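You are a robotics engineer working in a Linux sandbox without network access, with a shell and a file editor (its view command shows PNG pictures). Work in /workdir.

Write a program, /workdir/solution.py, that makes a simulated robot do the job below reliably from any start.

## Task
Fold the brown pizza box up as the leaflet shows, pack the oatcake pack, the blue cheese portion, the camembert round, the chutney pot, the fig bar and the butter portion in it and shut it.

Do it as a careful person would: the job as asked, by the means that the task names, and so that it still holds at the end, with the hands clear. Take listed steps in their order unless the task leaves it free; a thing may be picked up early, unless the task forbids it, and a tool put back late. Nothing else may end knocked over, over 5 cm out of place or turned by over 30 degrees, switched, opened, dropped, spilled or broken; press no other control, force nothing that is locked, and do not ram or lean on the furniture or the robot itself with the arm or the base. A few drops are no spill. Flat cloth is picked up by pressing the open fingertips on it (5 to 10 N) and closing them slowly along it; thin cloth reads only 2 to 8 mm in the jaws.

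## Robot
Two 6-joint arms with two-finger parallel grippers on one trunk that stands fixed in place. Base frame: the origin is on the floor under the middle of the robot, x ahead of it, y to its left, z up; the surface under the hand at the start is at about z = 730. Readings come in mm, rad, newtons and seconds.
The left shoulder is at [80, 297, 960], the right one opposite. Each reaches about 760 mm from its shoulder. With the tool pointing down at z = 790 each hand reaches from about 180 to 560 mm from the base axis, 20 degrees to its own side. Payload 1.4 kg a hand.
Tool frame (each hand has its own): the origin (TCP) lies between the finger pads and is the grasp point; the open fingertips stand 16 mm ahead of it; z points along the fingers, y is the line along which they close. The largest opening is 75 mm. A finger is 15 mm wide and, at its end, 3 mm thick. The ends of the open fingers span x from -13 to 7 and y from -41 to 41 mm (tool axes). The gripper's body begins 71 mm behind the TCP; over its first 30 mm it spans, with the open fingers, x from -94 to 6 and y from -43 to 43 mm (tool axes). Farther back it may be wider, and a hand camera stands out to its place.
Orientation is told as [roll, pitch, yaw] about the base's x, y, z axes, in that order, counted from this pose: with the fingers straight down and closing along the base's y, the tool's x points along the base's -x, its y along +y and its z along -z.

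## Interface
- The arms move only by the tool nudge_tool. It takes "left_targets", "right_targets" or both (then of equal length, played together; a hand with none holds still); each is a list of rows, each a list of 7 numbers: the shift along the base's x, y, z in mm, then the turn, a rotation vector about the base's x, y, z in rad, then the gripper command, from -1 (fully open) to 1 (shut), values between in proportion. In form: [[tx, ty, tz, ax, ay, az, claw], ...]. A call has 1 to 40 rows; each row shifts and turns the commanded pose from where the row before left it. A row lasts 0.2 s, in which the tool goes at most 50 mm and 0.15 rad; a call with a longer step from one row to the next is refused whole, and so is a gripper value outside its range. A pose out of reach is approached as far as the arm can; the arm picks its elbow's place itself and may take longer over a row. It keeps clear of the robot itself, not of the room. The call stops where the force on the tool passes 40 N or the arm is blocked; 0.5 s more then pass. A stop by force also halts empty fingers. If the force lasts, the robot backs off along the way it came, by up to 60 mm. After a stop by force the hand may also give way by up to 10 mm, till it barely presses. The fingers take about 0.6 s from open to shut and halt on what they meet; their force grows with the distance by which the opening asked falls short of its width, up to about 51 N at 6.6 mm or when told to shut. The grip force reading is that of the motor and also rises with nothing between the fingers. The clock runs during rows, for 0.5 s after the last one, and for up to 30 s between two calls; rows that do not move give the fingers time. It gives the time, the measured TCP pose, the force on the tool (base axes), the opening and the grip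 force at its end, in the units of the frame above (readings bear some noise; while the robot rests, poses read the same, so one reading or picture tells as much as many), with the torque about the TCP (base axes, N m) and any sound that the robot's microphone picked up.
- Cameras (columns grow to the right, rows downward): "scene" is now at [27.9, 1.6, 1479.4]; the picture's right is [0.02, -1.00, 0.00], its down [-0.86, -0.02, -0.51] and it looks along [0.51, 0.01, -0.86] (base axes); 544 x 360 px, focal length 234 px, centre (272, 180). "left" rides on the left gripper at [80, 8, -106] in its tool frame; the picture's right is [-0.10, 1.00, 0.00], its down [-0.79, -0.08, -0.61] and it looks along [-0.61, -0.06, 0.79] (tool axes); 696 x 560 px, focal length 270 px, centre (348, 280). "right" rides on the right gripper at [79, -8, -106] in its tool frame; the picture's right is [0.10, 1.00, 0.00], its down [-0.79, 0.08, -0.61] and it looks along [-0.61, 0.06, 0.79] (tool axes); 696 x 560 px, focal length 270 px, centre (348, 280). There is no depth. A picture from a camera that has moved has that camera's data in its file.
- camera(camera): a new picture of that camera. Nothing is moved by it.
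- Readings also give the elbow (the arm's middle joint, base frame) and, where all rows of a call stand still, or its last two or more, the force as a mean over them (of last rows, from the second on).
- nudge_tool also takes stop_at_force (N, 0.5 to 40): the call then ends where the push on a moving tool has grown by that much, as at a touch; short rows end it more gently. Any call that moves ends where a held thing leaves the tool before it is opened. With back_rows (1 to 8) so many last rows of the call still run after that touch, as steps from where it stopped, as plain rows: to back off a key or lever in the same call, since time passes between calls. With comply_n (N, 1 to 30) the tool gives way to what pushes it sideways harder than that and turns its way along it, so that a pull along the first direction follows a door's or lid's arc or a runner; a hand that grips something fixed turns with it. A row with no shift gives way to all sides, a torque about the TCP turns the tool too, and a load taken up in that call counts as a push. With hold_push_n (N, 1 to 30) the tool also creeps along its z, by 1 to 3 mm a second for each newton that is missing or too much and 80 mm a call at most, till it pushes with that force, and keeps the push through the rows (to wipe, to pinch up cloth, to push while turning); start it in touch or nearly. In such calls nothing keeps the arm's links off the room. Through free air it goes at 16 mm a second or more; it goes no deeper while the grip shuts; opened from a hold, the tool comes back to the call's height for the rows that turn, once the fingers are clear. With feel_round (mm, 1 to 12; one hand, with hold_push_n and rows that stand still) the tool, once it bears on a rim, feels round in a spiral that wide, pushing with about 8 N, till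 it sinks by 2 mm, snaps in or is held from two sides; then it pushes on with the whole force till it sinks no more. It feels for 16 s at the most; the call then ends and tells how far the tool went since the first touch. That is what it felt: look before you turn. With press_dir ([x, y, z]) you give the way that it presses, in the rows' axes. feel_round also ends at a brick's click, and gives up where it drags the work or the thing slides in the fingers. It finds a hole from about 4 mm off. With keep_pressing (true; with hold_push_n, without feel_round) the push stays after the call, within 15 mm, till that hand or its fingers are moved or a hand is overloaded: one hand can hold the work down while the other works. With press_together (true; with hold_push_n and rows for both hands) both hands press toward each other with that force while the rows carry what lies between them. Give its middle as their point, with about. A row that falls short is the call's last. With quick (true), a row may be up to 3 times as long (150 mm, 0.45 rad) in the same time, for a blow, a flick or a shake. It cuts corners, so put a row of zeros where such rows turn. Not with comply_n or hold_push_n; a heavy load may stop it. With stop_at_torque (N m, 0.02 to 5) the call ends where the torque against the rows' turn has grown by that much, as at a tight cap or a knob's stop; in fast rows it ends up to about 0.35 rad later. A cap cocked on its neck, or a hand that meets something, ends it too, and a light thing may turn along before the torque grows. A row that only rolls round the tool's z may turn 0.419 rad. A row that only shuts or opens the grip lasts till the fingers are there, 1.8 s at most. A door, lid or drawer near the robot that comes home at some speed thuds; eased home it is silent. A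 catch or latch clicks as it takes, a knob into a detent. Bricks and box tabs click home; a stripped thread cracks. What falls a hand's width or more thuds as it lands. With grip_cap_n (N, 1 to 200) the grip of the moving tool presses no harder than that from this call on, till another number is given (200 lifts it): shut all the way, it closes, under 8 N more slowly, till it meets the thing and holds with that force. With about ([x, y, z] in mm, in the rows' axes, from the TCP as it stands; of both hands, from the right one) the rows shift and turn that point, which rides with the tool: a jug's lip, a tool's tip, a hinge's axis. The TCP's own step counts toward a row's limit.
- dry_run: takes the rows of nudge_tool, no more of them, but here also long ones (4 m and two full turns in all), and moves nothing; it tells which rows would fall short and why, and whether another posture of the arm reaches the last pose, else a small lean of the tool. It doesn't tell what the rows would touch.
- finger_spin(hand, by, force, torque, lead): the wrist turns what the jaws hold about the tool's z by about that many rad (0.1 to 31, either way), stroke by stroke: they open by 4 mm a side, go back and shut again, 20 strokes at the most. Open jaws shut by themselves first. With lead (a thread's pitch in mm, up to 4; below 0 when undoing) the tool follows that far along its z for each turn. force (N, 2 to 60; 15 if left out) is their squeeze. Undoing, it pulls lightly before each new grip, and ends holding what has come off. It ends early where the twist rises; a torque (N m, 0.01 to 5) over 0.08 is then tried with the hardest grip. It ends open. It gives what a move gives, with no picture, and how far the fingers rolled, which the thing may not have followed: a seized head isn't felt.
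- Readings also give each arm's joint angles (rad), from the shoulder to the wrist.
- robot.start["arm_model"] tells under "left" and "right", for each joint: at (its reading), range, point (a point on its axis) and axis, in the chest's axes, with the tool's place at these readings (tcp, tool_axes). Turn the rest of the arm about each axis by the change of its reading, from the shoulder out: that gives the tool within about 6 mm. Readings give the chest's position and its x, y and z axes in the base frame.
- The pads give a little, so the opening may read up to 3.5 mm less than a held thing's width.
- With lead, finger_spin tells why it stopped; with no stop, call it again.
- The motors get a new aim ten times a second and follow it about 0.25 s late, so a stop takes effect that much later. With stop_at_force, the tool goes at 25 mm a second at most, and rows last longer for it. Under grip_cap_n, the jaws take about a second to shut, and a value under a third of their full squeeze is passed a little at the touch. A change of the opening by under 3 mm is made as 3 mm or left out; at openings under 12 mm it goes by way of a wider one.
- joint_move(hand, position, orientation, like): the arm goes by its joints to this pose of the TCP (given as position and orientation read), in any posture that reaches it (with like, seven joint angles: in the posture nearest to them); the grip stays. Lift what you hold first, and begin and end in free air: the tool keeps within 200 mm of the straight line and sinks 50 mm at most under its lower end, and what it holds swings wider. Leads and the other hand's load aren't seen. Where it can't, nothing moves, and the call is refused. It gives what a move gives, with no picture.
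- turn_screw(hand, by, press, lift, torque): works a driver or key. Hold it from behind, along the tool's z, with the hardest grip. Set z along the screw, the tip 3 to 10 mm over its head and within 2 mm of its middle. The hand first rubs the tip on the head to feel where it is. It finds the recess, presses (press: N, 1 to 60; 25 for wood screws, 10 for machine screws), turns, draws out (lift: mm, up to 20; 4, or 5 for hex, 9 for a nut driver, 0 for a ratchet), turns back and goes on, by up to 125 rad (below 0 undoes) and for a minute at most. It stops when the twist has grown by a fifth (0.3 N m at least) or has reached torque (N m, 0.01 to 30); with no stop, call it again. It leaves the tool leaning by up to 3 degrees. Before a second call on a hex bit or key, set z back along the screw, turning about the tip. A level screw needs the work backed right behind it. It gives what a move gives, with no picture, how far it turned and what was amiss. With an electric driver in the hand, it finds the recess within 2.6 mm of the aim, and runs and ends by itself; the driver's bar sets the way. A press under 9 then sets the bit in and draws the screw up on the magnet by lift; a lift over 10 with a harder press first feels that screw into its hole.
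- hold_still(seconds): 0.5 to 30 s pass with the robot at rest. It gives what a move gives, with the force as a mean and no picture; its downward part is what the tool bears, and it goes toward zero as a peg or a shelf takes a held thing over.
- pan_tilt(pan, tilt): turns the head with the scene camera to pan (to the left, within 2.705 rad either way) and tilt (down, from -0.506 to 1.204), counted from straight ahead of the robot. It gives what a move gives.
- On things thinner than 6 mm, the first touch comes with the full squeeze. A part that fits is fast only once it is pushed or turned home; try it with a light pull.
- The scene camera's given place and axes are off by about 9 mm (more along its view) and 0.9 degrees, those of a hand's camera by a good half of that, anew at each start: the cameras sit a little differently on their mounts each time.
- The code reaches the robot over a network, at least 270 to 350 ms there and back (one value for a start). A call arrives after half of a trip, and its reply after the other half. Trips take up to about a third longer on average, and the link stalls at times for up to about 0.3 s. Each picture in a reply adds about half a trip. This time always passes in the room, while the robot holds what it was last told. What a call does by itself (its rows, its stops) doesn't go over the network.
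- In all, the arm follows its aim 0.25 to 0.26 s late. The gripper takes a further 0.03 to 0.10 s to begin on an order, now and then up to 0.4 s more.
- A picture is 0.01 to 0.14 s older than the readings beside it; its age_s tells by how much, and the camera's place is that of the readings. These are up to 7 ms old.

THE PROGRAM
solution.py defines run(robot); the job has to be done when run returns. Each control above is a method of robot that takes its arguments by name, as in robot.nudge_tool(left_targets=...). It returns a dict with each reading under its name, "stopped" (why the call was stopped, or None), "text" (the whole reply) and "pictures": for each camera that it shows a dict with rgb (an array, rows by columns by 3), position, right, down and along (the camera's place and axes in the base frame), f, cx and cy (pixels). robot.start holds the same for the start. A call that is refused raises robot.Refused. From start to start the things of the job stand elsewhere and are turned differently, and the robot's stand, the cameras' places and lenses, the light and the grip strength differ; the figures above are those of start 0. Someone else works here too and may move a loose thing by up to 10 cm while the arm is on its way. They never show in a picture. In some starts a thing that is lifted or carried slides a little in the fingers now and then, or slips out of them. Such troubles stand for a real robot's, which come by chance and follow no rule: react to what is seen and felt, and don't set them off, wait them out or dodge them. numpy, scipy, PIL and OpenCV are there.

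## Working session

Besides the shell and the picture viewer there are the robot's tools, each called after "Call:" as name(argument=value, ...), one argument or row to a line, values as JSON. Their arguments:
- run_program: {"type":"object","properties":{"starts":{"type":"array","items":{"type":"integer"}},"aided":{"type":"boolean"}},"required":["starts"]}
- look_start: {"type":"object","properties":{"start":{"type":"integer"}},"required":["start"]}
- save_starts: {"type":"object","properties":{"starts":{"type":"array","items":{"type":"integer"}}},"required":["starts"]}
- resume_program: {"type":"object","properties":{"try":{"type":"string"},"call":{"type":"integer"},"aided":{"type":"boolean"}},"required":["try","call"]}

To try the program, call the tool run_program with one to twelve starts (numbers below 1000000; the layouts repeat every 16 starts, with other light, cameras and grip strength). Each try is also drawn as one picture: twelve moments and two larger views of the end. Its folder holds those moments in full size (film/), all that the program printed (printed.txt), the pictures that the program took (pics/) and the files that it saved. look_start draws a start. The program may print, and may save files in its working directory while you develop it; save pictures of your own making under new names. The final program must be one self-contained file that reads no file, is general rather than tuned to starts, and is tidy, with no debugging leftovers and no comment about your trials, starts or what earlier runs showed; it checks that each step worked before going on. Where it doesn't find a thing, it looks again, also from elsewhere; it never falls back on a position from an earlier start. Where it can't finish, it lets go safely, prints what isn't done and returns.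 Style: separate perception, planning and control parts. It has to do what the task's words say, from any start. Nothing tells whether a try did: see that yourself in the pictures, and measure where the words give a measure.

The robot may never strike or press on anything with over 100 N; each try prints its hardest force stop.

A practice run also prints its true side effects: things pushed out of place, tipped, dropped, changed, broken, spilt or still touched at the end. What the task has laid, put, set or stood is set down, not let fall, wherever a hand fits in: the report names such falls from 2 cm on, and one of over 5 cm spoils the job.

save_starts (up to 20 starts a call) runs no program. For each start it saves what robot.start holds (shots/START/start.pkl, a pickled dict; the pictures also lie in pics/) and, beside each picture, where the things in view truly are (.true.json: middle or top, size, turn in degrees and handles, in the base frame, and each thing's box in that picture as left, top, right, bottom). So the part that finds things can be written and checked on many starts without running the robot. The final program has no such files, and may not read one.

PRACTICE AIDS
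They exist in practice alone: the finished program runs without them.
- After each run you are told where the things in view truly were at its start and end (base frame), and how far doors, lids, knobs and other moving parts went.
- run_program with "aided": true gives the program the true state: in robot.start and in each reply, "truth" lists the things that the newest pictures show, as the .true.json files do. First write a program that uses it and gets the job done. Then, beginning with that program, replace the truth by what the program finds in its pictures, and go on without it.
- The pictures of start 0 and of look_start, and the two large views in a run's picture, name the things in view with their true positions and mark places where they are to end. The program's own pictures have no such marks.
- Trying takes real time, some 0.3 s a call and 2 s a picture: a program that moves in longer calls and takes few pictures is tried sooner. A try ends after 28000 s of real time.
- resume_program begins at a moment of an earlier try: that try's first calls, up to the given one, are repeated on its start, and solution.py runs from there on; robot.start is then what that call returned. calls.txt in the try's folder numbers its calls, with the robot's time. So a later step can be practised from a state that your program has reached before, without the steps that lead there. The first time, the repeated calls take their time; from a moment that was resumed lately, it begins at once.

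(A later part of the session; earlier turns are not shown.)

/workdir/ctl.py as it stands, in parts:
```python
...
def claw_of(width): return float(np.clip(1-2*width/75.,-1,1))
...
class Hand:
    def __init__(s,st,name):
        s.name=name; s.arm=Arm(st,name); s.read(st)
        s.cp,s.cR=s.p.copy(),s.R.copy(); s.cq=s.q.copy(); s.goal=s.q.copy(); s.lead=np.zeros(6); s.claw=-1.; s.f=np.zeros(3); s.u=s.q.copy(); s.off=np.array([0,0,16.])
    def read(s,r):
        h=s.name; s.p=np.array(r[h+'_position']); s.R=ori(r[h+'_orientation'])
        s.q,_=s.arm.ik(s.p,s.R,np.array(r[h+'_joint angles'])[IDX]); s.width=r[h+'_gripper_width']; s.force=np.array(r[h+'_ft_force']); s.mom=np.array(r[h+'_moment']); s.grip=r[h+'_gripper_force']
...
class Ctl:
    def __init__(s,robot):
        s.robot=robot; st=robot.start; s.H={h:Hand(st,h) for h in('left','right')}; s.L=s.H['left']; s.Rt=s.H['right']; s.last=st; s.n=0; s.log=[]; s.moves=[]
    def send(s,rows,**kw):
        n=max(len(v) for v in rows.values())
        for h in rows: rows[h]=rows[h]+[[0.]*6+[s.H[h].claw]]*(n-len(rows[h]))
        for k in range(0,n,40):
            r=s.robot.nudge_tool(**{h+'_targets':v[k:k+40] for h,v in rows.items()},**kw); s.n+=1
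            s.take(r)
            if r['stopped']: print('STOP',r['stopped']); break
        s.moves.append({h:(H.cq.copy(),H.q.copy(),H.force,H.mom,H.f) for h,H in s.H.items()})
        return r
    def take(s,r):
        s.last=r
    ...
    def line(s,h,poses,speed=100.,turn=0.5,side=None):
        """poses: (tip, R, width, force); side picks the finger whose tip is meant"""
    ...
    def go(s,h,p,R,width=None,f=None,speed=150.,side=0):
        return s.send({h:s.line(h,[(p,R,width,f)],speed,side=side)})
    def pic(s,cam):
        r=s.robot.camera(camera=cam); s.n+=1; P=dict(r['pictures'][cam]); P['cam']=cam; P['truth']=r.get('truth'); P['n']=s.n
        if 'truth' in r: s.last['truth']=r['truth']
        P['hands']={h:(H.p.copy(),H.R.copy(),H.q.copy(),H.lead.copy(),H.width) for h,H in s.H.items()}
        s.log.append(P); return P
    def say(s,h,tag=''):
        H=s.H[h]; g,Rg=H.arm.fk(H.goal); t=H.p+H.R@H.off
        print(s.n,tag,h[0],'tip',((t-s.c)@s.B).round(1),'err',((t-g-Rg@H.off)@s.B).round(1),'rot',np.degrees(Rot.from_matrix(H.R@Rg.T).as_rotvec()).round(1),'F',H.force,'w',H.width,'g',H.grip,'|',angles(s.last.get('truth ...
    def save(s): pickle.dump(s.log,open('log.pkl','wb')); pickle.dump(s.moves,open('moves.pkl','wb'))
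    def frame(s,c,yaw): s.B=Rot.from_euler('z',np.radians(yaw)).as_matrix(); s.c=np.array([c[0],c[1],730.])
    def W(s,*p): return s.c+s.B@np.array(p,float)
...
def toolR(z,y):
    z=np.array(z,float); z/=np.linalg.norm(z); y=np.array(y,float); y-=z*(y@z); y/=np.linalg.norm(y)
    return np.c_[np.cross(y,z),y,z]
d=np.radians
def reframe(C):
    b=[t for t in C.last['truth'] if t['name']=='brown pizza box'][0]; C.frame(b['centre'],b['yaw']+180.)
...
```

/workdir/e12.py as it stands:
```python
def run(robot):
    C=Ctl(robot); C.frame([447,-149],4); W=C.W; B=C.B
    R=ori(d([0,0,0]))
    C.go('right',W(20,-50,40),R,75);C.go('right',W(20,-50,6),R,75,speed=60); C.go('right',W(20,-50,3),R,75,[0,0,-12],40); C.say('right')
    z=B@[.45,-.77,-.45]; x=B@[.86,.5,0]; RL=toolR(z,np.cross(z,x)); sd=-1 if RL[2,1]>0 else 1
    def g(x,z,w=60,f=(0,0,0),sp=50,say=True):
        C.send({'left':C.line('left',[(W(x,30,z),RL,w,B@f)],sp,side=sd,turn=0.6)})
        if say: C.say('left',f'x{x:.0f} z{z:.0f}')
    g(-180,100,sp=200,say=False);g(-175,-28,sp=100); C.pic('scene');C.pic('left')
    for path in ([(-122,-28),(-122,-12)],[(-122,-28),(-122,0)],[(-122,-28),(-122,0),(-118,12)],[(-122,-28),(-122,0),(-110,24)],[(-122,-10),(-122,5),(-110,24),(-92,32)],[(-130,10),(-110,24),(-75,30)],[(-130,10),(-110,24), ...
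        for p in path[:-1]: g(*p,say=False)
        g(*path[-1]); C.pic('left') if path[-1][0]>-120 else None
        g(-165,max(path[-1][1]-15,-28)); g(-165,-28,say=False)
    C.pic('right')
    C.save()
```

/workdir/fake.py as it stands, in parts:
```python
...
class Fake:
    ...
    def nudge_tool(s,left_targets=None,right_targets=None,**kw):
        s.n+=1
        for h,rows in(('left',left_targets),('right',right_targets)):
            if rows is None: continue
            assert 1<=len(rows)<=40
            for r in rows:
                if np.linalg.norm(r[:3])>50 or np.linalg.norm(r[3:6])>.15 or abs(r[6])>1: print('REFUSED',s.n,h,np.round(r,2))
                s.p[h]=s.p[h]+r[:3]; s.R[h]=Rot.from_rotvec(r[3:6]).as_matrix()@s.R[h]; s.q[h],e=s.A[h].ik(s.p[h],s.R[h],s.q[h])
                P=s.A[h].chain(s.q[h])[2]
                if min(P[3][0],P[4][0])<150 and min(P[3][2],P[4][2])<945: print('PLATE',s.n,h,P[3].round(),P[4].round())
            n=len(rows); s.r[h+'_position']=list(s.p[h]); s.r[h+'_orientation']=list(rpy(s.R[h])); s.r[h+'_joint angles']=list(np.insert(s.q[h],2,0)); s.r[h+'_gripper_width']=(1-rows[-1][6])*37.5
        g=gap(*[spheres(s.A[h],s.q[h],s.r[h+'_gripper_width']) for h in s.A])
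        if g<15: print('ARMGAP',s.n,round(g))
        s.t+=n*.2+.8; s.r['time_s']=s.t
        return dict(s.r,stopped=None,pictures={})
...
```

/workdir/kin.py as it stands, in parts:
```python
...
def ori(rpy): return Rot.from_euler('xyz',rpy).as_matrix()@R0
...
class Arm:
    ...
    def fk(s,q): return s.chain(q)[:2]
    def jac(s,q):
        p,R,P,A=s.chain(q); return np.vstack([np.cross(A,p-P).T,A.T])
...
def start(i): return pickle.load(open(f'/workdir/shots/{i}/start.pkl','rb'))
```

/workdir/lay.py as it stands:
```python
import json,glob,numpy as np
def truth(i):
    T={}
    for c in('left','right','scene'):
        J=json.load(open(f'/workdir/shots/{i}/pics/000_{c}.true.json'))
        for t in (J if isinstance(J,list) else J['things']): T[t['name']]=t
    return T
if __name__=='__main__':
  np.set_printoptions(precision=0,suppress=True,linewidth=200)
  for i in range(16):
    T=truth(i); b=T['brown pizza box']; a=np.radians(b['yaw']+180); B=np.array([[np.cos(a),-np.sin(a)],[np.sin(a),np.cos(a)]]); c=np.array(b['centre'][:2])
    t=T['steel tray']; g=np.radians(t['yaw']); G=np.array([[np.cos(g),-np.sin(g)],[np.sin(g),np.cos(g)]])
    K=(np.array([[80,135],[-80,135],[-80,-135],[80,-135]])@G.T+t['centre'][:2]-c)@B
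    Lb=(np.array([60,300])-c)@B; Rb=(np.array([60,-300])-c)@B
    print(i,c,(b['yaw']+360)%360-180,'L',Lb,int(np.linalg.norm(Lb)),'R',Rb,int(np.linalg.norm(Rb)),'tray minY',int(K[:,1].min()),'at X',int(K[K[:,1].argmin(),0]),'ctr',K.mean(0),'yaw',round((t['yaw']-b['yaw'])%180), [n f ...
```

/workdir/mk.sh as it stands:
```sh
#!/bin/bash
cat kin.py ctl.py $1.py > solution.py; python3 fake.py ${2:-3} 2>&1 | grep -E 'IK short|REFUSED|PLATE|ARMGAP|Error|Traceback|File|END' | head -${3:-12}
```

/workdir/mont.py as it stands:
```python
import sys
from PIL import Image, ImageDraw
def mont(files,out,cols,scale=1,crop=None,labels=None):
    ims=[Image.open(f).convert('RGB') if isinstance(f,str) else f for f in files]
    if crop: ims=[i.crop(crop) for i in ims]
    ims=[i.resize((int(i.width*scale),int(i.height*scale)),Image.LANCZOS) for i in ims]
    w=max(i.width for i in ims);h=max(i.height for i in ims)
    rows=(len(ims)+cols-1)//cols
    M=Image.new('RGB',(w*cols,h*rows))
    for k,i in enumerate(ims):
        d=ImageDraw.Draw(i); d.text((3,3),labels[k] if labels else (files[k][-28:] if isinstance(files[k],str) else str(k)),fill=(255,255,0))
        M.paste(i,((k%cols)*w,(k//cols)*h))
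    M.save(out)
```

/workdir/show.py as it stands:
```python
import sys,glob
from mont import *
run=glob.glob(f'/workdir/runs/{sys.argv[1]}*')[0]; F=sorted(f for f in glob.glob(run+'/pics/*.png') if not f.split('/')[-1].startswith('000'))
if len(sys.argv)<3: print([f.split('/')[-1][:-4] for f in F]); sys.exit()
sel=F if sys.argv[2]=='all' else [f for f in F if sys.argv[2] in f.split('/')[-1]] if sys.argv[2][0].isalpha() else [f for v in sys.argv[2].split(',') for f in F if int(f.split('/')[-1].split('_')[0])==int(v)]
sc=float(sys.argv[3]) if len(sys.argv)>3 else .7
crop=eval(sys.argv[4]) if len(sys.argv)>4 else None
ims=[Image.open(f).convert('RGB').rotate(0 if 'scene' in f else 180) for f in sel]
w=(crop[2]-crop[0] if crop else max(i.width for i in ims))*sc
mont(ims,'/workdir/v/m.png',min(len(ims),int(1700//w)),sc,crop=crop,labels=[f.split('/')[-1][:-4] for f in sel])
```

```bash
cd /workdir; sed -i 's/B@\[.45,-.77,-.45\]; x=B@\[.86,.5,0\]/B@[.3,-.89,-.35]; x=B@[.95,.32,0]/' e12.py; ./mk.sh e12 4; sed -i "s/if min(P\[3\]\[0\],P\[4\]\[0\])<150/if min(P[3][0],P[4][0])<165/" fake.py;  ./mk.sh e12 4
```

```text
PLATE 4 left [143.  63. 945.] [170. -15. 956.]
PLATE 5 left [143.  63. 926.] [171. -15. 938.]
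PLATE 5 left [144.  63. 908.] [171. -15. 919.]
PLATE 5 left [144.  64. 889.] [172. -14. 901.]
PLATE 5 left [144.  64. 871.] [173. -14. 882.]
PLATE 5 left [145.  64. 852.] [173. -14. 864.]
PLATE 5 left [145.  65. 834.] [174. -13. 846.]
PLATE 5 left [146.  65. 815.] [174. -13. 827.]
PLATE 10 left [149.  70. 817.] [180.  -8. 826.]
PLATE 14 left [150.  70. 829.] [180.  -8. 838.]
PLATE 20 left [150.  69. 840.] [180.  -8. 850.]
PLATE 26 left [150.  69. 852.] [180.  -8. 862.]
PLATE 4 left [143.  63. 945.] [170. -15. 956.]
PLATE 5 left [143.  63. 926.] [171. -15. 938.]
PLATE 5 left [144.  63. 908.] [171. -15. 919.]
PLATE 5 left [144.  64. 889.] [172. -14. 901.]
PLATE 5 left [144.  64. 871.] [173. -14. 882.]
PLATE 5 left [145.  64. 852.] [173. -14. 864.]
PLATE 5 left [145.  65. 834.] [174. -13. 846.]
PLATE 5 left [146.  65. 815.] [174. -13. 827.]
PLATE 8 left [153.  65. 816.] [184. -13. 825.]
PLATE 8 left [160.  65. 816.] [193. -12. 826.]
PLATE 10 left [163.  69. 822.] [197.  -7. 832.]
PLATE 10 left [156.  70. 820.] [188.  -7. 829.]
```

Call:
resume_program(
  try="016_start4",
  call=7,
  aided=true,
)

```text
start 4: the program crashed; ended at 24 s after 4 calls; force stops 0; side effects: graze is still touched; picture: runs/017_start4/film.png
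truly, at the start (base frame, mm): brown pizza box middle [508.0, -145.0, 731.0], turned -178.0 degrees; oatcake pack middle [455.0, 142.0, 743.0], turned 18.0 degrees; brown pizza box inside top [508.0, -147.0, 733.0], turned -178.0 degrees; blue cheese portion middle [528.0, 166.0, 742.0], turned 18.0 degrees; camembert round middle [429.0, 223.0, 743.0], turned 18.0 degrees; chutney pot middle [501.0, 247.0, 743.0], turned 18.0 degrees; fig bar middle [402.0, 304.0, 742.0], turned 18.0 degrees; butter portion middle [475.0, 328.0, 742.0], turned 18.0 degrees; brown pizza box right front ear middle [384.0, -25.0, 731.0], turned to -0.0 degrees (shut 90.0, open 0.0); brown pizza box right side middle [389.0, -150.0, 731.0], turned to 0.0 degrees (shut 90.0, open 0.0); brown pizza box front wall middle [503.0, -22.0, 731.0], turned to -0.0 degrees (shut 90.0, open 0.0); brown pizza box wall top middle [502.0, 6.0, 731.0], turned to -0.0 degrees (shut 90.0, open 0.0); brown pizza box inner wall middle [501.0, 33.0, 731.0], turned to 0.0 degrees (shut 90.0, open 0.0); steel tray middle [465.0, 235.0, 736.0], turned 18.0 degrees; brown pizza box right back ear middle [394.0, -273.0, 731.0], turned to 0.0 degrees (shut 90.0, open 0.0); brown pizza box back wall middle [512.0, -269.0, 731.0], turned to -0.0 degrees (shut 90.0, open 0.0)
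truly, at the end (base frame, mm): brown pizza box middle [447.0, -149.0, 731.0], turned -176.0 degrees; oatcake pack middle [455.0, 142.0, 743.0], turned 18.0 degrees; brown pizza box inside top [447.0, -151.0, 733.0], turned -176.0 degrees; blue cheese portion middle [528.0, 166.0, 742.0], turned 18.0 degrees; camembert round middle [429.0, 223.0, 743.0], turned 18.0 degrees; chutney pot middle [501.0, 247.0, 743.0], turned 18.0 degrees; fig bar middle [402.0, 304.0, 742.0], turned 18.0 degrees; butter portion middle [475.0, 328.0, 742.0], turned 18.0 degrees; brown pizza box back wall middle [457.0, -273.0, 731.0], turned to 0.0 degrees (shut 90.0, open 0.0); brown pizza box left side middle [565.0, -140.0, 732.0], turned to 0.1 degrees (shut 90.0, open 0.0); brown pizza box left back ear middle [575.0, -263.0, 732.0], turned to 0.1 degrees (shut 90.0, open 0.0); brown pizza box right side middle [329.0, -159.0, 732.0], turned to 0.1 degrees (shut 90.0, open 0.0); brown pizza box right front ear middle [319.0, -34.0, 732.0], turned to 0.0 degrees (shut 90.0, open 0.0); brown pizza box right back ear middle [339.0, -281.0, 732.0], turned to 0.1 degrees (shut 90.0, open 0.0); brown pizza box front wall middle [438.0, -26.0, 732.0], turned to 0.0 degrees (shut 90.0, open 0.0); brown pizza box lid middle [466.0, -391.0, 731.0], turned to -0.0 degrees (shut 90.0, open 0.0)
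truly, parts that move: brown pizza box right front ear turns from 90 (shut) to 0 (open) degrees: -0 at the start, -0 to -0 on the way, 0 at the end; brown pizza box right side turns from 90 (shut) to 0 (open) degrees: 0 at the start, 0 to 0.1 on the way, 0.1 at the end; brown pizza box front wall turns from 90 (shut) to 0 (open) degrees: -0 at the start, -0 to -0 on the way, 0 at the end; brown pizza box wall top turns from 90 (shut) to 0 (open) degrees: -0 at the start, -0 to -0 on the way, -0 at the end; brown pizza box inner wall turns from 90 (shut) to 0 (open) degrees: 0 at the start, 0 to 0 on the way, 0 at the end; brown pizza box right back ear turns from 90 (shut) to 0 (open) degrees: 0 at the start, 0 to 0.1 on the way, 0.1 at the end; brown pizza box back wall turns from 90 (shut) to 0 (open) degrees: -0 at the start, -0 to -0 on the way, 0 at the end; brown pizza box left side turns from 90 (shut) to 0 (open) degrees: 0 at the start, 0 to 0.1 on the way, 0.1 at the end
3  r tip [ 20.2 -48.5   2.3] err [ 0.2  1.5 -0.7] rot [-0.4 -0.7  0.1] F [ 2.5 -0.9  9.8] w 75.0 g 0.0 |  box=[447.0, -149.0, 731.0] -176.0 t0
EXTRA 4 left hand out of reach, approached as far as the arm can row 22 (row 22: the arm would meet the robot's body; short by 7.0 mm and 0.052 rad)
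Traceback (most recent call last):
  File "solution.py", line 138, in run
    g(-180,100,sp=200,say=False);g(-175,-28,sp=100); C.pic('scene');C.pic('left')
    ~^^^^^^^^^^^^^^^^^^^^^^^^^^^
  File "solution.py", line 136, in g
    C.send({'left':C.line('left',[(W(x,30,z),RL,w,B@f)],sp,side=sd,turn=0.6)})
    ~~~~~~^^^^^^^^^^^^^^^^^^^^^^^^^^^^^^^^^^^^^^^^^^^^^^^^^^^^^^^^^^^^^^^^^^^^
  File "solution.py", line 73, in send
    s.take(r)
    ~~~~~~^^^
  File "solution.py", line 81, in take
    if k not in ('stopped','text','time_s','chest position','chest axes','head pan, tilt','truth','pictures') and not k.startswith(('left_','right_')) and 'joints allow' not in k: print('EXTRA',s.n,k,v); assert 'out of reach' not in k
                                                                                                                                                                                                                   ^^^^^^^^^^^^^^^^^^^^^^^
AssertionError
```

```bash
cd /workdir; cat > e13.py <<'E'
def run(robot):
    C=Ctl(robot); C.frame([447,-149],4); W=C.W; B=C.B
    def RR(t): return toolR(B@[np.sin(d(t)),0,-np.cos(d(t))],-B@[1,0,0])
    C.go('right',W(-130,-40,80),RR(20),75)
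    RL=ori(d([0,-45,-50]))
    C.go('left',W(30,40,60),RL,40);C.go('left',W(30,40,14),RL,speed=60); C.go('left',W(30,40,11),RL,None,[0,0,-12],40); C.say('left')
    def g(x,z,t=28,w=75,f=(0,0,0),sp=50,say=True):
        C.send({'right':C.line('right',[(W(x,-30,z),RR(t),w,B@f)],sp,side=1,turn=0.6)})
        if say: C.say('right',f'x{x:.0f} z{z:.0f} t{t} w{w}')
    g(-160,40,sp=100,say=False);g(-160,-22,say=False)
    for path in ([(-125,-22),(-122,-10)],[(-125,-22),(-120,5)],[(-125,-22),(-120,5),(-114,18)],[(-125,-22),(-120,5),(-114,18),(-104,28)],[(-135,-10),(-120,5),(-110,22),(-88,32)],[(-135,5),(-110,22),(-75,30)],[(-135,10),(-110,22),(-75,30),(-58,20)]):
        for p in path[:-1]: g(*p,say=False)
        g(*path[-1]); C.pic('left')
        g(-160,max(path[-1][1]-25,-22)); g(-160,-22,say=False)
    C.pic('right')
    C.save()
E
./mk.sh e13 4
```

```text
ARMGAP 46 14
END 50 71.2
```

Call:
resume_program(
  try="016_start4",
  call=7,
  aided=true,
)

```text
start 4: the program crashed; ended at 74 s after 39 calls; force stops 0; side effects: graze is still touched; picture: runs/018_start4/film.png
truly, at the start (base frame, mm): brown pizza box middle [508.0, -145.0, 731.0], turned -178.0 degrees; oatcake pack middle [455.0, 142.0, 743.0], turned 18.0 degrees; brown pizza box inside top [508.0, -147.0, 733.0], turned -178.0 degrees; blue cheese portion middle [528.0, 166.0, 742.0], turned 18.0 degrees; camembert round middle [429.0, 223.0, 743.0], turned 18.0 degrees; chutney pot middle [501.0, 247.0, 743.0], turned 18.0 degrees; fig bar middle [402.0, 304.0, 742.0], turned 18.0 degrees; butter portion middle [475.0, 328.0, 742.0], turned 18.0 degrees; brown pizza box right front ear middle [384.0, -25.0, 731.0], turned to -0.0 degrees (shut 90.0, open 0.0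); brown pizza box right side middle [389.0, -150.0, 731.0], turned to 0.0 degrees (shut 90.0, open 0.0); brown pizza box front wall middle [503.0, -22.0, 731.0], turned to -0.0 degrees (shut 90.0, open 0.0); brown pizza box wall top middle [502.0, 6.0, 731.0], turned to -0.0 degrees (shut 90.0, open 0.0); brown pizza box inner wall middle [501.0, 33.0, 731.0], turned to 0.0 degrees (shut 90.0, open 0.0); steel tray middle [465.0, 235.0, 736.0], turned 18.0 degrees; brown pizza box right back ear middle [394.0, -273.0, 731.0], turned to 0.0 degrees (shut 90.0, open 0.0); brown pizza box back wall middle [512.0, -269.0, 731.0], turned to -0.0 degrees (shut 90.0, open 0.0)
truly, at the end (base frame, mm): brown pizza box middle [450.0, -151.0, 731.0], turned -174.0 degrees; oatcake pack middle [455.0, 142.0, 743.0], turned 18.0 degrees; brown pizza box inside top [450.0, -152.0, 733.0], turned -174.0 degrees; blue cheese portion middle [528.0, 166.0, 742.0], turned 18.0 degrees; brown pizza box front wall middle [437.0, -28.0, 732.0], turned to 0.0 degrees (shut 90.0, open 0.0); brown pizza box right side middle [332.0, -163.0, 731.0], turned to -0.0 degrees (shut 90.0, open 0.0); brown pizza box wall top middle [435.0, 0.0, 732.0], turned to 0.0 degrees (shut 90.0, open 0.0); brown pizza box left side middle [568.0, -139.0, 732.0], turned to 0.4 degrees (shut 90.0, open 0.0); brown pizza box left front ear middle [555.0, -14.0, 732.0], turned to 0.0 degrees (shut 90.0, open 0.0); brown pizza box inner wall middle [432.0, 27.0, 732.0], turned to 0.0 degrees (shut 90.0, open 0.0); brown pizza box right back ear middle [344.0, -285.0, 732.0], turned to 0.1 degrees (shut 90.0, open 0.0); brown pizza box back wall middle [462.0, -274.0, 731.0], turned to 0.0 degrees (shut 90.0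, open 0.0); brown pizza box right front ear middle [319.0, -38.0, 731.0], turned to 0.0 degrees (shut 90.0, open 0.0); brown pizza box left back ear middle [580.0, -261.0, 732.0], turned to 0.1 degrees (shut 90.0, open 0.0); brown pizza box lid middle [474.0, -392.0, 732.0], turned to -0.0 degrees (shut 90.0, open 0.0); brown pizza box right lid wing middle [366.0, -406.0, 732.0], turned to 0.0 degrees (shut 90.0, open 0.0)
truly, parts that move: brown pizza box right front ear turns from 90 (shut) to 0 (open) degrees: -0 at the start, -0 to -0 on the way, 0 at the end; brown pizza box right side turns from 90 (shut) to 0 (open) degrees: 0 at the start, -0.1 to 8.1 on the way, -0 at the end; brown pizza box front wall turns from 90 (shut) to 0 (open) degrees: -0 at the start, -0 to -0 on the way, 0 at the end; brown pizza box wall top turns from 90 (shut) to 0 (open) degrees: -0 at the start, -0 to -0 on the way, 0 at the end; brown pizza box inner wall turns from 90 (shut) to 0 (open) degrees: 0 at the start, 0 to 0 on the way, 0 at the end; brown pizza box right back ear turns from 90 (shut) to 0 (open) degrees: 0 at the start, 0 to 0.1 on the way, 0.1 at the end; brown pizza box back wall turns from 90 (shut) to 0 (open) degrees: -0 at the start, -0 to -0 on the way, 0 at the end; brown pizza box left back ear turns from 90 (shut) to 0 (open) degrees: 0.1 at the start, 0.1 to 0.1 on the way, 0.1 at the end
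 2.7  8.3] rot [1.3 3.3 1.3] F [-0.5  0.2 -3.1] w 75.0 g 0.0 |  box=[448.0, -150.0, 731.0] -175.0 t0
15 x-160 z-20 t28 w75 r tip [-160.8  -30.8   -8. ] err [-0.8 -0.8 12. ] rot [0.4 1.2 0.6] F [ 1.5 -0.7  3.6] w 75.0 g 0.1 |  box=[448.0, -150.0, 731.0] -175.0 t0
19 x-114 z18 t28 w75 r tip [-107.5  -20.7   31.8] err [ 6.5  9.3 13.8] rot [2.4 0.4 1.6] F [-0.5  0.5 -4.1] w 75.0 g 0.0 |  box=[449.0, -150.0, 731.0] -175.0 t0
21 x-160 z-7 t28 w75 r tip [-159.3  -29.9    4.2] err [ 0.7  0.1 11.2] rot [0.6 0.9 0.4] F [ 1.8 -0.6  2.8] w 75.0 g 0.1 |  box=[449.0, -150.0, 731.0] -175.0 t0
26 x-104 z28 t28 w75 r tip [-99.1 -23.   39.9] err [ 4.9  7.  11.9] rot [1.9 0.4 1.4] F [-0.5  0.4 -4.7] w 75.0 g 0.0 |  box=[450.0, -151.0, 731.0] -174.0 t0
28 x-160 z3 t28 w75 r tip [-158.8  -28.5   14.6] err [ 1.2  1.5 11.6] rot [0.6 1.1 0.6] F [ 2.1 -0.5  3.6] w 75.0 g 0.1 |  box=[450.0, -151.0, 731.0] -174.0 t0
33 x-88 z32 t28 w75 r tip [-83.6 -25.6  42.7] err [ 4.4  4.4 10.7] rot [1.2 0.  0.9] F [-4.  -1.9  1.6] w 75.0 g 0.1 |  box=[450.0, -151.0, 731.0] -174.0 t0
35 x-160 z7 t28 w75 r tip [-157.5  -28.5   19.9] err [ 2.5  1.5 12.9] rot [0.9 0.7 0.6] F [ 3.3  1.4 -3.6] w 75.0 g 0.2 |  box=[450.0, -151.0, 731.0] -174.0 t0
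EXTRA 39 right hand out of reach, approached as far as the arm can row 4 (row 4: the arm would meet the other arm; short by 8.0 mm and 0.0 rad)
Traceback (most recent call last):
  File "solution.py", line 142, in run
    g(*path[-1]); C.pic('left')
    ~^^^^^^^^^^^
  File "solution.py", line 137, in g
    C.send({'right':C.line('right',[(W(x,-30,z),RR(t),w,B@f)],sp,side=1,turn=0.6)})
    ~~~~~~^^^^^^^^^^^^^^^^^^^^^^^^^^^^^^^^^^^^^^^^^^^^^^^^^^^^^^^^^^^^^^^^^^^^^^^^^
  File "solution.py", line 73, in send
    s.take(r)
    ~~~~~~^^^
  File "solution.py", line 81, in take
    if k not in ('stopped','text','time_s','chest position','chest axes','head pan, tilt','truth','pictures') and not k.startswith(('left_','right_')) and 'joints allow' not in k: print('EXTRA',s.n,k,v); assert 'out of reach' not in k
                                                                                                                                                                                                                   ^^^^^^^^^^^^^^^^^^^^^^^
AssertionError
```

```bash
cd /workdir; head -9 runs/018_start4/printed.txt; python3 show.py 018 left .8 "(0,100,696,460)"
```

```text
4  l tip [24.1 41.4  9.7] err [-5.9  1.4 -1.3] rot [ 0.7  0.7 -0.6] F [-2.   2.6 16.8] w 39.0 g 0.0 |  box=[447.0, -149.0, 731.0] -176.0 t0
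8 x-122 z-10 t28 w75 r tip [-137.7  -29.8   -8.3] err [-15.7   0.2   1.7] rot [0.6 4.6 0.9] F [-3.7  1.9 -7.9] w 75.0 g 0.0 | R_side=8 box=[447.0, -149.0, 731.0] -175.0 t0
10 x-160 z-22 t28 w75 r tip [-159.5  -29.8  -12.1] err [0.5 0.2 9.9] rot [0.6 0.9 0.7] F [ 1.4 -0.4  3.1] w 75.0 g 0.0 | R_side=1 box=[447.0, -149.0, 731.0] -175.0 t0
13 x-120 z5 t28 w75 r tip [-128.7  -27.3   13.3] err [-8.7  2.7  8.3] rot [1.3 3.3 1.3] F [-0.5  0.2 -3.1] w 75.0 g 0.0 |  box=[448.0, -150.0, 731.0] -175.0 t0
15 x-160 z-20 t28 w75 r tip [-160.8  -30.8   -8. ] err [-0.8 -0.8 12. ] rot [0.4 1.2 0.6] F [ 1.5 -0.7  3.6] w 75.0 g 0.1 |  box=[448.0, -150.0, 731.0] -175.0 t0
19 x-114 z18 t28 w75 r tip [-107.5  -20.7   31.8] err [ 6.5  9.3 13.8] rot [2.4 0.4 1.6] F [-0.5  0.5 -4.1] w 75.0 g 0.0 |  box=[449.0, -150.0, 731.0] -175.0 t0
21 x-160 z-7 t28 w75 r tip [-159.3  -29.9    4.2] err [ 0.7  0.1 11.2] rot [0.6 0.9 0.4] F [ 1.8 -0.6  2.8] w 75.0 g 0.1 |  box=[449.0, -150.0, 731.0] -175.0 t0
26 x-104 z28 t28 w75 r tip [-99.1 -23.   39.9] err [ 4.9  7.  11.9] rot [1.9 0.4 1.4] F [-0.5  0.4 -4.7] w 75.0 g 0.0 |  box=[450.0, -151.0, 731.0] -174.0 t0
28 x-160 z3 t28 w75 r tip [-158.8  -28.5   14.6] err [ 1.2  1.5 11.6] rot [0.6 1.1 0.6] F [ 2.1 -0.5  3.6] w 75.0 g 0.1 |  box=[450.0, -151.0, 731.0] -174.0 t0
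```

View /workdir/v/m.png

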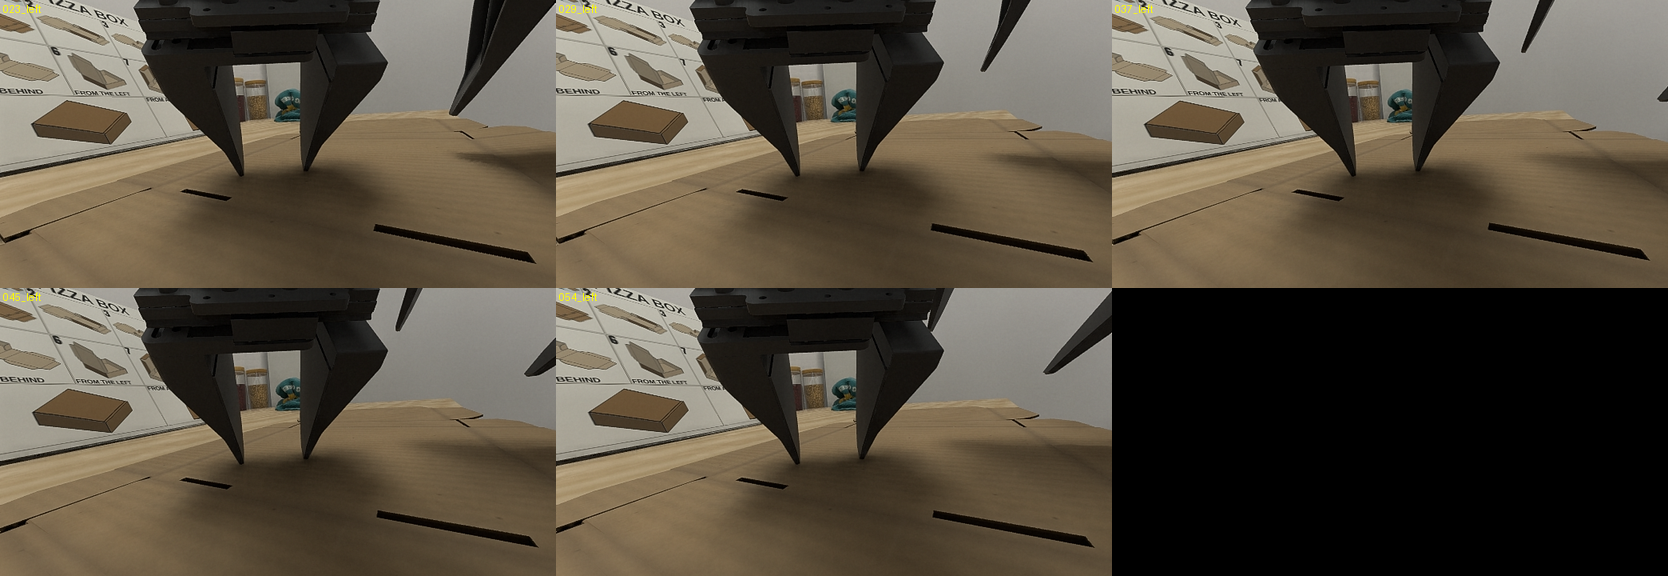

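```bash
cd /workdir; python3 - <<'E'
from kin import *
np.set_printoptions(precision=4,suppress=True,linewidth=170)
KP=np.array([80,80,80,10,10,10.])
for run,i in(('016_start4',4),('011_start3',3),('005_start3',3)):
  st=start(i)
  try: M=pickle.load(open(f'runs/{run}/moves.pkl','rb'))
  except Exception as e: print(e); continue
  for h in('left','right'):
    A=Arm(st,h); E=[];D=[];P=[]
    for m in M:
        cq,q,F,T,f=m[h]; J=A.jac(q); tau=J[:3].T@F/1000+J[3:].T@T
        est=q-tau/KP; E.append(est-cq); D.append(cq-q); P.append(A.fk(est)[0]-A.fk(cq)[0])
    print(run,h,np.mean(E,0),np.std(E,0),'|',np.std(D,0),np.mean(P,0).round(1),np.std(P,0).round(1))
E
```

```text
016_start4 left [ 0.0029 -0.0018 -0.0034 -0.0063  0.0063 -0.0016] [0.0045 0.0054 0.0052 0.0229 0.0113 0.0039] | [0.001  0.0257 0.0169 0.0505 0.012  0.008 ] [ 2.1 -2.5  2.4] [7.  4.7 5.8]
016_start4 right [-0.0005  0.003   0.0035 -0.0065 -0.0027  0.0012] [0.0052 0.0117 0.0076 0.0647 0.04   0.0106] | [0.0075 0.0172 0.0131 0.0252 0.013  0.0109] [-1.2  0.1  0.7] [17.8  7.1  6.3]
011_start3 left [ 0.     -0.0045 -0.0035 -0.008   0.0046 -0.0052] [0.0028 0.0072 0.0051 0.0348 0.009  0.005 ] | [0.0011 0.0243 0.0151 0.0198 0.01   0.0042] [ 3.8 -2.2  3.7] [8.  7.2 7.8]
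011_start3 right [ 0.0001 -0.0027  0.0057 -0.0044 -0.0004  0.0065] [0.0042 0.0121 0.007  0.0727 0.0265 0.0188] | [0.007  0.0177 0.0176 0.0215 0.0117 0.0134] [-1.  -0.8  1.7] [20.4  5.4  7.5]
[Errno 2] No such file or directory: 'runs/005_start3/moves.pkl'
```

```bash
cd /workdir; python3 - <<'E'
from kin import *
np.set_printoptions(precision=3,suppress=True,linewidth=170)
KP=np.array([80,80,80,10,10,10.])
st=start(4);M=pickle.load(open(f'runs/016_start4/moves.pkl','rb'));h='right';A=Arm(st,h)
for m in M[:26]:
    cq,q,F,T,f=m[h]; J=A.jac(q); tau=J[:3].T@F/1000+J[3:].T@T
    w=np.linalg.solve(np.vstack([J[:3]/1000,J[3:]]).T,-KP*(cq-q))
    print(-KP*(cq-q),tau,'|',F,T,'|',w.round(1))
E
```

```text
[ 0.105 -1.439  1.316 -0.273  0.147  0.145] [ 0.188  1.234  2.361  2.079 -0.08  -0.02 ] | [-8.7 -1.3  0.2] [ 0.03 -0.04 -0.04] | [-26.4  -4.5  -2.3   1.   -6.6  -0.3]
[ 0.23  -1.177 -1.444  0.221  0.141  0.051] [ 0.096 -0.685 -0.324  0.081 -0.008  0.033] | [0.2 0.3 1.6] [-0.06  0.06 -0.02] | [10.6  2.6  3.7 -0.8  2.6  0.1]
[ 0.021 -4.334 -1.781  0.381 -0.148  0.015] [-0.084 -4.548 -2.349  0.093 -0.304  0.102] | [1.4 0.3 9.7] [ 0.22  0.06 -0.09] | [-2.  -0.3  9.6  0.2 -0.5 -0. ]
[-1.176 -2.176 -2.829 -0.591  0.003  0.049] [-1.027 -4.312 -4.388 -1.814  0.3    0.01 ] | [ 9.1 -0.5  6.5] [ 0.   -0.02 -0.02] | [10.  -0.6  4.4  0.1  1.6 -0. ]
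[ 0.031 -1.925 -3.073 -0.458 -0.367  0.217] [-0.532 -4.591 -4.574 -1.765 -0.375  0.204] | [8.7 1.  7.5] [ 0.41  0.01 -0.17] | [11.5  2.9  4.4 -0.2  2.1 -0.1]
[-0.429  0.963  0.737  0.118 -0.    -0.045] [-0.157  0.56   0.69   0.397  0.066 -0.074] | [-1.2 -0.8 -0.5] [0.01 0.1  0.04] | [-0.9 -1.3 -2.2  0.2 -0.  -0. ]
[-0.505  1.997  1.397 -0.195 -0.028 -0.035] [ 0.021  1.105  0.543 -0.157  0.069 -0.057] | [-0.1 -0.1 -3.1] [-0.01 -0.05  0.05] | [-2.3 -1.7 -5.8  0.4 -0.5 -0.1]
[-0.643  0.782  0.051 -0.176 -0.026  0.255] [-0.308 -0.404 -1.418 -1.004  0.188 -0.122] | [ 4.1  0.2 -0.4] [ 0.05 -0.05 -0.06] | [ 2.6 -0.3 -2.4 -0.   0.4 -0.4]
[-0.604  0.781  0.128 -0.164 -0.034  0.08 ] [-0.188 -0.1   -1.343 -1.137  0.121 -0.149] | [ 4.5  0.7 -1.7] [ 0.01 -0.04 -0.05] | [ 2.4 -0.9 -2.5  0.1  0.4 -0.2]
[-0.594  0.756  0.161 -0.165 -0.034  0.081] [-0.109 -0.239 -1.273 -0.973  0.047 -0.118] | [ 3.8  0.8 -0.9] [ 0.05 -0.02 -0.05] | [ 2.2 -0.9 -2.5  0.1  0.3 -0.2]
[-0.573  0.706  0.226 -0.167 -0.034  0.083] [-0.078 -0.269 -1.479 -1.139  0.073 -0.165] | [ 4.4  1.  -1.1] [ 0.03 -0.04 -0.03] | [ 1.7 -1.  -2.5  0.1  0.2 -0.2]
[-0.563 -0.826 -0.561  0.534 -0.284 -0.144] [-0.311 -0.436 -0.397 -0.071  0.408 -0.134] | [ 1.2 -1.2  2.5] [-0.03  0.06  0.04] | [ 2.1 -2.5  9.2  0.5  1.7  0.1]
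[-0.323 -0.822  0.96   0.245 -0.128 -0.008] [-0.157 -0.275  0.438  0.171  0.233 -0.004] | [-0.8 -1.   3.2] [ 0.02  0.09 -0.01] | [-1.4 -3.4  7.7  0.8  0.6  0.3]
[ 1.384 -1.024  1.41   0.087  0.068  0.213] [ 0.387  0.1    1.441  0.568 -0.054  0.259] | [-5.1  0.2  3.3] [ 0.01 -0.15 -0.12] | [-9.4  2.   7.4  0.1 -1.1  0. ]
[ 0.683  1.816  1.365  0.205 -0.127  0.189] [ 0.289  1.767  1.183  0.533 -0.682  0.239] | [-1.8  0.7 -7.1] [ 0.04 -0.07 -0.04] | [-4.3  1.4 -9.2 -0.3 -1.3 -0. ]
[-0.487 -0.857 -0.435  0.272 -0.178 -0.142] [-0.107 -0.922 -0.499 -0.274  0.394 -0.23 ] | [ 1.3 -0.5  4.3] [-0.01  0.1   0.11] | [ 3.6 -0.5  7.3  0.1  1.6 -0.1]
[-0.419 -0.771 -0.238  0.125 -0.143 -0.07 ] [-0.425 -0.553 -0.297 -0.147  0.45  -0.2  ] | [ 2.  -1.6  2.7] [0.01 0.13 0.09] | [ 2.4 -1.   5.9  0.3  1.1  0. ]
[ 0.404 -0.507  1.155 -0.004  0.012  0.122] [ 0.606 -0.068  1.332  0.522 -0.172  0.288] | [-5.5  1.1  4. ] [ 0.01 -0.1  -0.15] | [-5.4 -1.3  3.7  0.5 -0.8  0.2]
[ 0.598  2.726  1.278  0.212 -0.12   0.165] [ 0.46   1.637  1.574  0.674 -0.678  0.3  ] | [-3.4  1.  -5.5] [ 0.01 -0.11 -0.08] | [ -2.1   2.4 -14.4  -0.7  -1.3  -0.2]
[-0.775 -0.889 -0.421  0.284 -0.2   -0.118] [-0.08  -0.675 -0.564 -0.25   0.231 -0.145] | [ 1.3 -0.1  2.8] [0.   0.12 0.05] | [ 4.2 -2.   7.8  0.4  1.8 -0. ]
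[-0.232 -0.124  0.232  0.141 -0.12  -0.031] [-0.418 -0.558  0.34   0.122  0.586 -0.175] | [ 0.3 -2.1  4.7] [-0.05  0.11  0.07] | [ 0.5 -1.3  1.8  0.3  0.4  0.1]
[ 0.465 -1.035  1.188  0.008 -0.054  0.1  ] [ 0.722 -0.347  0.937  0.316 -0.154  0.141] | [-4.8  1.3  4.3] [ 0.01 -0.14 -0.03] | [-5.9 -1.5  6.9  0.7 -0.6  0.3]
[ 0.453  2.019  1.587  0.169 -0.138  0.13 ] [ 0.519  1.294  0.386  0.131 -0.732  0.202] | [-0.6  2.3 -6.7] [-0.02 -0.06 -0.09] | [ -3.6   0.1 -10.7  -0.1  -1.4   0.1]
[ 0.513  2.221  2.051  0.185 -0.146  0.142] [ 0.274  1.117  1.124  0.485 -0.501  0.165] | [-2.   0.4 -3.6] [0.07 0.02 0.  ] | [ -4.5  -0.2 -11.6  -0.1  -1.6   0.2]
[-0.473  0.193 -0.512  0.152 -0.177 -0.086] [-0.169 -0.56  -0.236 -0.073  0.3   -0.15 ] | [ 0.8 -0.8  3.3] [0.   0.14 0.07] | [ 3.9 -0.3 -0.4 -0.1  0.9 -0.1]
[-0.231  0.298  0.955  0.028 -0.13  -0.005] [-0.24  -0.34   0.458  0.176  0.338 -0.06 ] | [-0.5 -1.4  3.7] [0.   0.11 0.02] | [-1.5 -3.7 -1.2  0.8 -0.4  0.4]
```

```bash
cd /workdir; python3 - <<'E'
from kin import *
np.set_printoptions(precision=1,suppress=True,linewidth=170)
KP=np.array([80,80,80,10,10,10.])
st=start(4);M=pickle.load(open(f'runs/016_start4/moves.pkl','rb'));h='right';A=Arm(st,h)
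E=[]
for m in M:
    cq,q,F,T,f=m[h]; J=A.jac(q); tau=-KP*(cq-q)
    Fe=np.linalg.lstsq(J[:3].T/1000,tau,rcond=None)[0]; E.append(Fe-F)
print(np.mean(E,0),np.std(E,0)); print(np.array(E)[:12].T)
E
python3 - <<'E'
s=open('/workdir/ctl.py').read()
s=s.replace("def __init__(s,robot):\n        s.robot=robot;","def __init__(s,robot,resume=None):\n        s.states={}; s.robot=robot;")
s=s.replace("s.log=[]; s.moves=[]\n","""s.log=[]; s.moves=[]
        import atexit; atexit.register(s.save)
        if resume and type(robot).__name__!='Fake':
            import glob,os; D=glob.glob(f'/workdir/runs/{resume[0]}*')[0]; s.n=resume[1]
            if os.path.exists(D+'/states.pkl'):
                s.states=pickle.load(open(D+'/states.pkl','rb'))
                for h,H in s.H.items(): H.__dict__.update(s.states[max(k for k in s.states if k<=s.n)][h])
            else:
                for h,H in s.H.items(): H.cq=pickle.load(open(D+'/moves.pkl','rb'))[s.n-1][h][0]; H.cp,H.cR=H.arm.fk(H.cq)
""")
s=s.replace("        return r\n    def take","        s.states[s.n]={h:{k:np.copy(getattr(H,k)) for k in('cp','cR','cq','goal','lead','claw','f','u','off')} for h,H in s.H.items()}\n        return r\n    def take")
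s=s.replace("def save(s): ","def save(s): pickle.dump(s.states,open('states.pkl','wb')); ")
open('/workdir/ctl.py','w').write(s)
E
cat > e14.py <<'E'
def run(robot):
    C=Ctl(robot,('016',7)); C.frame([447,-149],4); W=C.W; H=C.Rt
    for cap,N,phis in [(12,18,[8,0,-10,-20]),(18,24,[0,-25])]:
        B=C.B
        def RR(t): return toolR(B@[np.sin(d(t)),0,-np.cos(d(t))],-B@[1,0,0])
        def go(x,z,t,w=None,f=(0,0,0),sp=60,turn=.6,**kw):
            C.send({'right':C.line('right',[(W(x,0,z),RR(t),w,B@f)],sp,side=-1,turn=turn)},**kw); C.say('right',f'x{x:.0f} z{z:.0f} t{t}')
        go(-76,50,16,75,sp=150,grip_cap_n=200); go(-76,8,16); go(-76,3,16,f=(0,0,-N)); C.pic('right')
        rows=C.line('right',[(W(-76,0,3),RR(16),66,B@(0,0,-N))],60,side=-1)
        for r in rows: r[6]=1
        rows+=[[0]*6+[1]]*5
        C.send({'right':rows},grip_cap_n=cap); C.say('right','closed'); C.pic('right')
        for ph in phis:
            w=H.width; H.claw=claw_of(w)
            rows=C.line('right',[(W(-76,0,3),RR(ph),w-1,B@(0,0,-N))],60,side=-1,turn=.4)
            for r in rows: r[6]=1
            C.send({'right':rows}); C.say('right',f'cap{cap} N{N} phi{ph}'); C.pic('right')
        H.claw=claw_of(H.width)
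        go(-76,3,phis[-1],75,f=(0,0,-3),grip_cap_n=200); go(-90,70,phis[-1],75); C.pic('right'); reframe(C)
E
./mk.sh e14 4
```

```text
[-0.1 -0.2 -1. ] [2.1 1.1 3.8]
[[ 6.3  1.  -1.6 -3.8 -3.7  0.5 -0.5 -2.4 -2.9 -2.3 -3.1 -1.7]
 [ 0.9  0.3 -0.2 -0.9  0.6 -0.3 -1.1 -1.5 -2.  -2.1 -2.3  0.5]
 [ 2.4  1.1  0.1 -2.8 -4.2 -1.6 -2.2 -2.6 -1.4 -2.1 -1.8  1.9]]
END 30 37.400000000000006
```

Call:
resume_program(
  try="016_start4",
  call=7,
  aided=true,
)

```text
start 4: the program ran to its end; ended at 58 s after 30 calls; force stops 0; side effects: none; picture: runs/019_start4/film.png
truly, at the start (base frame, mm): brown pizza box middle [508.0, -145.0, 731.0], turned -178.0 degrees; oatcake pack middle [455.0, 142.0, 743.0], turned 18.0 degrees; brown pizza box inside top [508.0, -147.0, 733.0], turned -178.0 degrees; blue cheese portion middle [528.0, 166.0, 742.0], turned 18.0 degrees; camembert round middle [429.0, 223.0, 743.0], turned 18.0 degrees; chutney pot middle [501.0, 247.0, 743.0], turned 18.0 degrees; fig bar middle [402.0, 304.0, 742.0], turned 18.0 degrees; butter portion middle [475.0, 328.0, 742.0], turned 18.0 degrees; brown pizza box right front ear middle [384.0, -25.0, 731.0], turned to -0.0 degrees (shut 90.0, open 0.0); brown pizza box right side middle [389.0, -150.0, 731.0], turned to 0.0 degrees (shut 90.0, open 0.0); brown pizza box front wall middle [503.0, -22.0, 731.0], turned to -0.0 degrees (shut 90.0, open 0.0); brown pizza box wall top middle [502.0, 6.0, 731.0], turned to -0.0 degrees (shut 90.0, open 0.0); brown pizza box inner wall middle [501.0, 33.0, 731.0], turned to 0.0 degrees (shut 90.0, open 0.0); steel tray middle [465.0, 235.0, 736.0], turned 18.0 degrees; brown pizza box right back ear middle [394.0, -273.0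, 731.0], turned to 0.0 degrees (shut 90.0, open 0.0); brown pizza box back wall middle [512.0, -269.0, 731.0], turned to -0.0 degrees (shut 90.0, open 0.0)
truly, at the end (base frame, mm): brown pizza box middle [448.0, -150.0, 731.0], turned -176.0 degrees; oatcake pack middle [455.0, 142.0, 743.0], turned 18.0 degrees; brown pizza box inside top [448.0, -151.0, 733.0], turned -176.0 degrees; blue cheese portion middle [528.0, 166.0, 742.0], turned 18.0 degrees; camembert round middle [429.0, 223.0, 743.0], turned 18.0 degrees; chutney pot middle [501.0, 247.0, 743.0], turned 18.0 degrees; fig bar middle [402.0, 304.0, 742.0], turned 18.0 degrees; butter portion middle [475.0, 328.0, 742.0], turned 18.0 degrees; brown pizza box right side middle [334.0, -159.0, 745.0], turned to 33.3 degrees (shut 90.0, open 0.0); brown pizza box right front ear middle [324.0, -34.0, 745.0], turned to 0.0 degrees (shut 90.0, open 0.0); brown pizza box right back ear middle [343.0, -281.0, 745.0], turned to 0.1 degrees (shut 90.0, open 0.0); brown pizza box front wall middle [438.0, -26.0, 732.0], turned to 0.1 degrees (shut 90.0, open 0.0); brown pizza box back wall middle [457.0, -273.0, 731.0], turned to -0.0 degrees (shut 90.0, open 0.0); brown pizza box wall top middle [436.0, 1.0, 732.0], turned to 0.0 degrees (shut 90.0, open 0.0); brown pizza box inner wall middle [434.0, 29.0, 732.0], turned to 0.0 degrees (shut 90.0, open 0.0); brown pizza box left side middle [566.0, -140.0, 732.0], turned to 0.1 degrees (shut 90.0, open 0.0)
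truly, parts that move: brown pizza box right front ear turns from 90 (shut) to 0 (open) degrees: -0 at the start, -0 to -0 on the way, 0 at the end; brown pizza box right side turns from 90 (shut) to 0 (open) degrees: 0 at the start, 0 to 68.3 on the way, 33.3 at the end; brown pizza box front wall turns from 90 (shut) to 0 (open) degrees: -0 at the start, -0 to 0.1 on the way, 0.1 at the end; brown pizza box wall top turns from 90 (shut) to 0 (open) degrees: -0 at the start, -0 to -0 on the way, 0 at the end; brown pizza box inner wall turns from 90 (shut) to 0 (open) degrees: 0 at the start, 0 to 0 on the way, 0 at the end; brown pizza box right back ear turns from 90 (shut) to 0 (open) degrees: 0 at the start, 0 to 0.1 on the way, 0.1 at the end; brown pizza box back wall turns from 90 (shut) to 0 (open) degrees: -0 at the start, -0 to 0.1 on the way, -0 at the end; brown pizza box left back ear turns from 90 (shut) to 0 (open) degrees: 0.1 at the start, 0.1 to 0.1 on the way, 0.1 at the end
t0
12 closed r tip [-88.6  -6.4  -5.1] err [-12.6  -6.4  -8.1] rot [-1.5  3.   0.3] F [-2.   0.1 18.1] w 53.7 g 2.2 |  box=[447.0, -149.0, 731.0] -175.0 t0
14 cap12 N18 phi8 r tip [-93.1  -5.3  -4.2] err [-17.1  -5.3  -7.2] rot [-1.5  3.   0.2] F [-4.9  0.5 18.7] w 51.3 g 12.6 | R_side=10 box=[446.0, -149.0, 731.0] -175.0 t0
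16 cap12 N18 phi0 r tip [-94.4  -4.6  -2. ] err [-18.4  -4.6  -5. ] rot [-1.3  3.5  0.2] F [-6.9  0.3 19.1] w 50.7 g 10.0 | R_side=19 box=[447.0, -149.0, 731.0] -175.0 t0
18 cap12 N18 phi-10 r tip [-94.2  -3.8   0.3] err [-18.2  -3.8  -2.7] rot [-1.2  3.4  0.2] F [-5.8 -1.1 19.2] w 49.8 g 12.3 | R_side=31 box=[447.0, -149.0, 731.0] -175.0 t0
20 cap12 N18 phi-20 r tip [-93.3  -3.1   3. ] err [-17.3  -3.1  -0. ] rot [-1.   3.1  0.2] F [-6.8 -1.  19.9] w 48.9 g 7.7 | R_side=42 box=[447.0, -149.0, 731.0] -175.0 t0
22 x-76 z3 t-20 r tip [-93.6  -3.7   4.5] err [-17.6  -3.7   1.5] rot [-1.1  3.8 -0.2] F [4.2 2.6 0.8] w 74.7 g 0.1 | R_side=17 box=[447.0, -149.0, 731.0] -175.0 t0
23 x-90 z70 t-20 r tip [-88.7  -2.   68. ] err [ 1.3 -2.  -2. ] rot [-0.1 -0.  -0.2] F [ 1.4 -0.7 -2.9] w 75.0 g 0.0 | R_side=17 box=[447.0, -149.0, 732.0] -176.0 t0
25 x-76 z50 t16 r tip [-86.2  -4.6  44. ] err [-10.1  -4.6  -6. ] rot [-0.9  2.7  0.1] F [ 3.5  2.2 -2.2] w 75.0 g 0.1 | R_side=17 box=[447.0, -149.0, 732.0] -176.0 t0
26 x-76 z8 t16 r tip [-79.2  -2.4   4.3] err [-3.2 -2.4 -3.7] rot [-0.6  0.7 -0.2] F [1.  0.  2.6] w 75.0 g 0.0 | R_side=17 box=[447.0, -149.0, 732.0] -176.0 t0
27 x-76 z3 t16 r tip [-97.6  -9.2 -10.3] err [-21.6  -9.2 -13.3] rot [-1.3  4.7  0.2] F [-0.7  0.1 24.9] w 75.0 g 0.5 | R_side=17 box=[447.0, -150.0, 731.0] -175.0 t0
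29 closed r tip [-89.6  -8.2  -6.4] err [-13.6  -8.2  -9.4] rot [-1.6  3.3  0.2] F [-2.1  0.6 22.5] w 54.9 g 3.0 | R_side=17 box=[447.0, -149.0, 731.0] -175.0 t0
31 cap18 N24 phi0 r tip [-87.9  -4.7  -3. ] err [-11.9  -4.7  -6. ] rot [-1.9  2.2  0.4] F [-3.2 -0.1 24.1] w 43.5 g 14.2 | R_side=38 box=[447.0, -149.0, 731.0] -175.0 t0
33 cap18 N24 phi-25 r tip [-92.7  -2.1   2.6] err [-16.7  -2.1  -0.4] rot [-1.3  3.7 -0.5] F [-5.1 -1.  25.1] w 35.1 g 8.4 | R_side=68 box=[447.0, -149.0, 731.0] -175.0 t0
35 x-76 z3 t-25 r tip [-97.  -4.   6.] err [-21.  -4.   3.] rot [-0.8  4.2 -0.9] F [3.2 3.1 1.8] w 74.7 g 0.1 | R_side=33 box=[447.0, -149.0, 731.0] -175.0 t0
36 x-90 z70 t-25 r tip [-93.2  -3.9  65.3] err [-3.2 -3.9 -4.7] rot [-0.4  0.7 -0.3] F [ 0.  -0.2 -2.4] w 75.0 g 0.2 | R_side=33 box=[448.0, -150.0, 731.0] -176.0 t0
```

```bash
cd /workdir; head -3 runs/019*/printed.txt; python3 show.py 019 right 1.3 "(190,130,510,370)"
```

```text
8 x-76 z50 t16 r tip [-80.4  -4.1  46.6] err [-4.4 -4.1 -3.4] rot [-0.3  0.9 -1.2] F [ 3.9  2.3 -2.8] w 75.0 g 0.1 |  box=[447.0, -149.0, 731.0] -176.0 t0
9 x-76 z8 t16 r tip [-80.3  -2.9   5.2] err [-4.3 -2.9 -2.8] rot [-1.   0.7  0.5] F [-0.1  0.3  3. ] w 75.0 g 0.0 |  box=[447.0, -149.0, 731.0] -176.0 t0
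10 x-76 z3 t16 r tip [-95.2  -5.7  -7.2] err [-19.2  -5.7 -10.2] rot [-0.9  3.9  0.4] F [ 0.6 -1.4 20.5] w 75.0 g 0.2 |  box=[447.0, -149.0, 731.0] -176.0 t0
```

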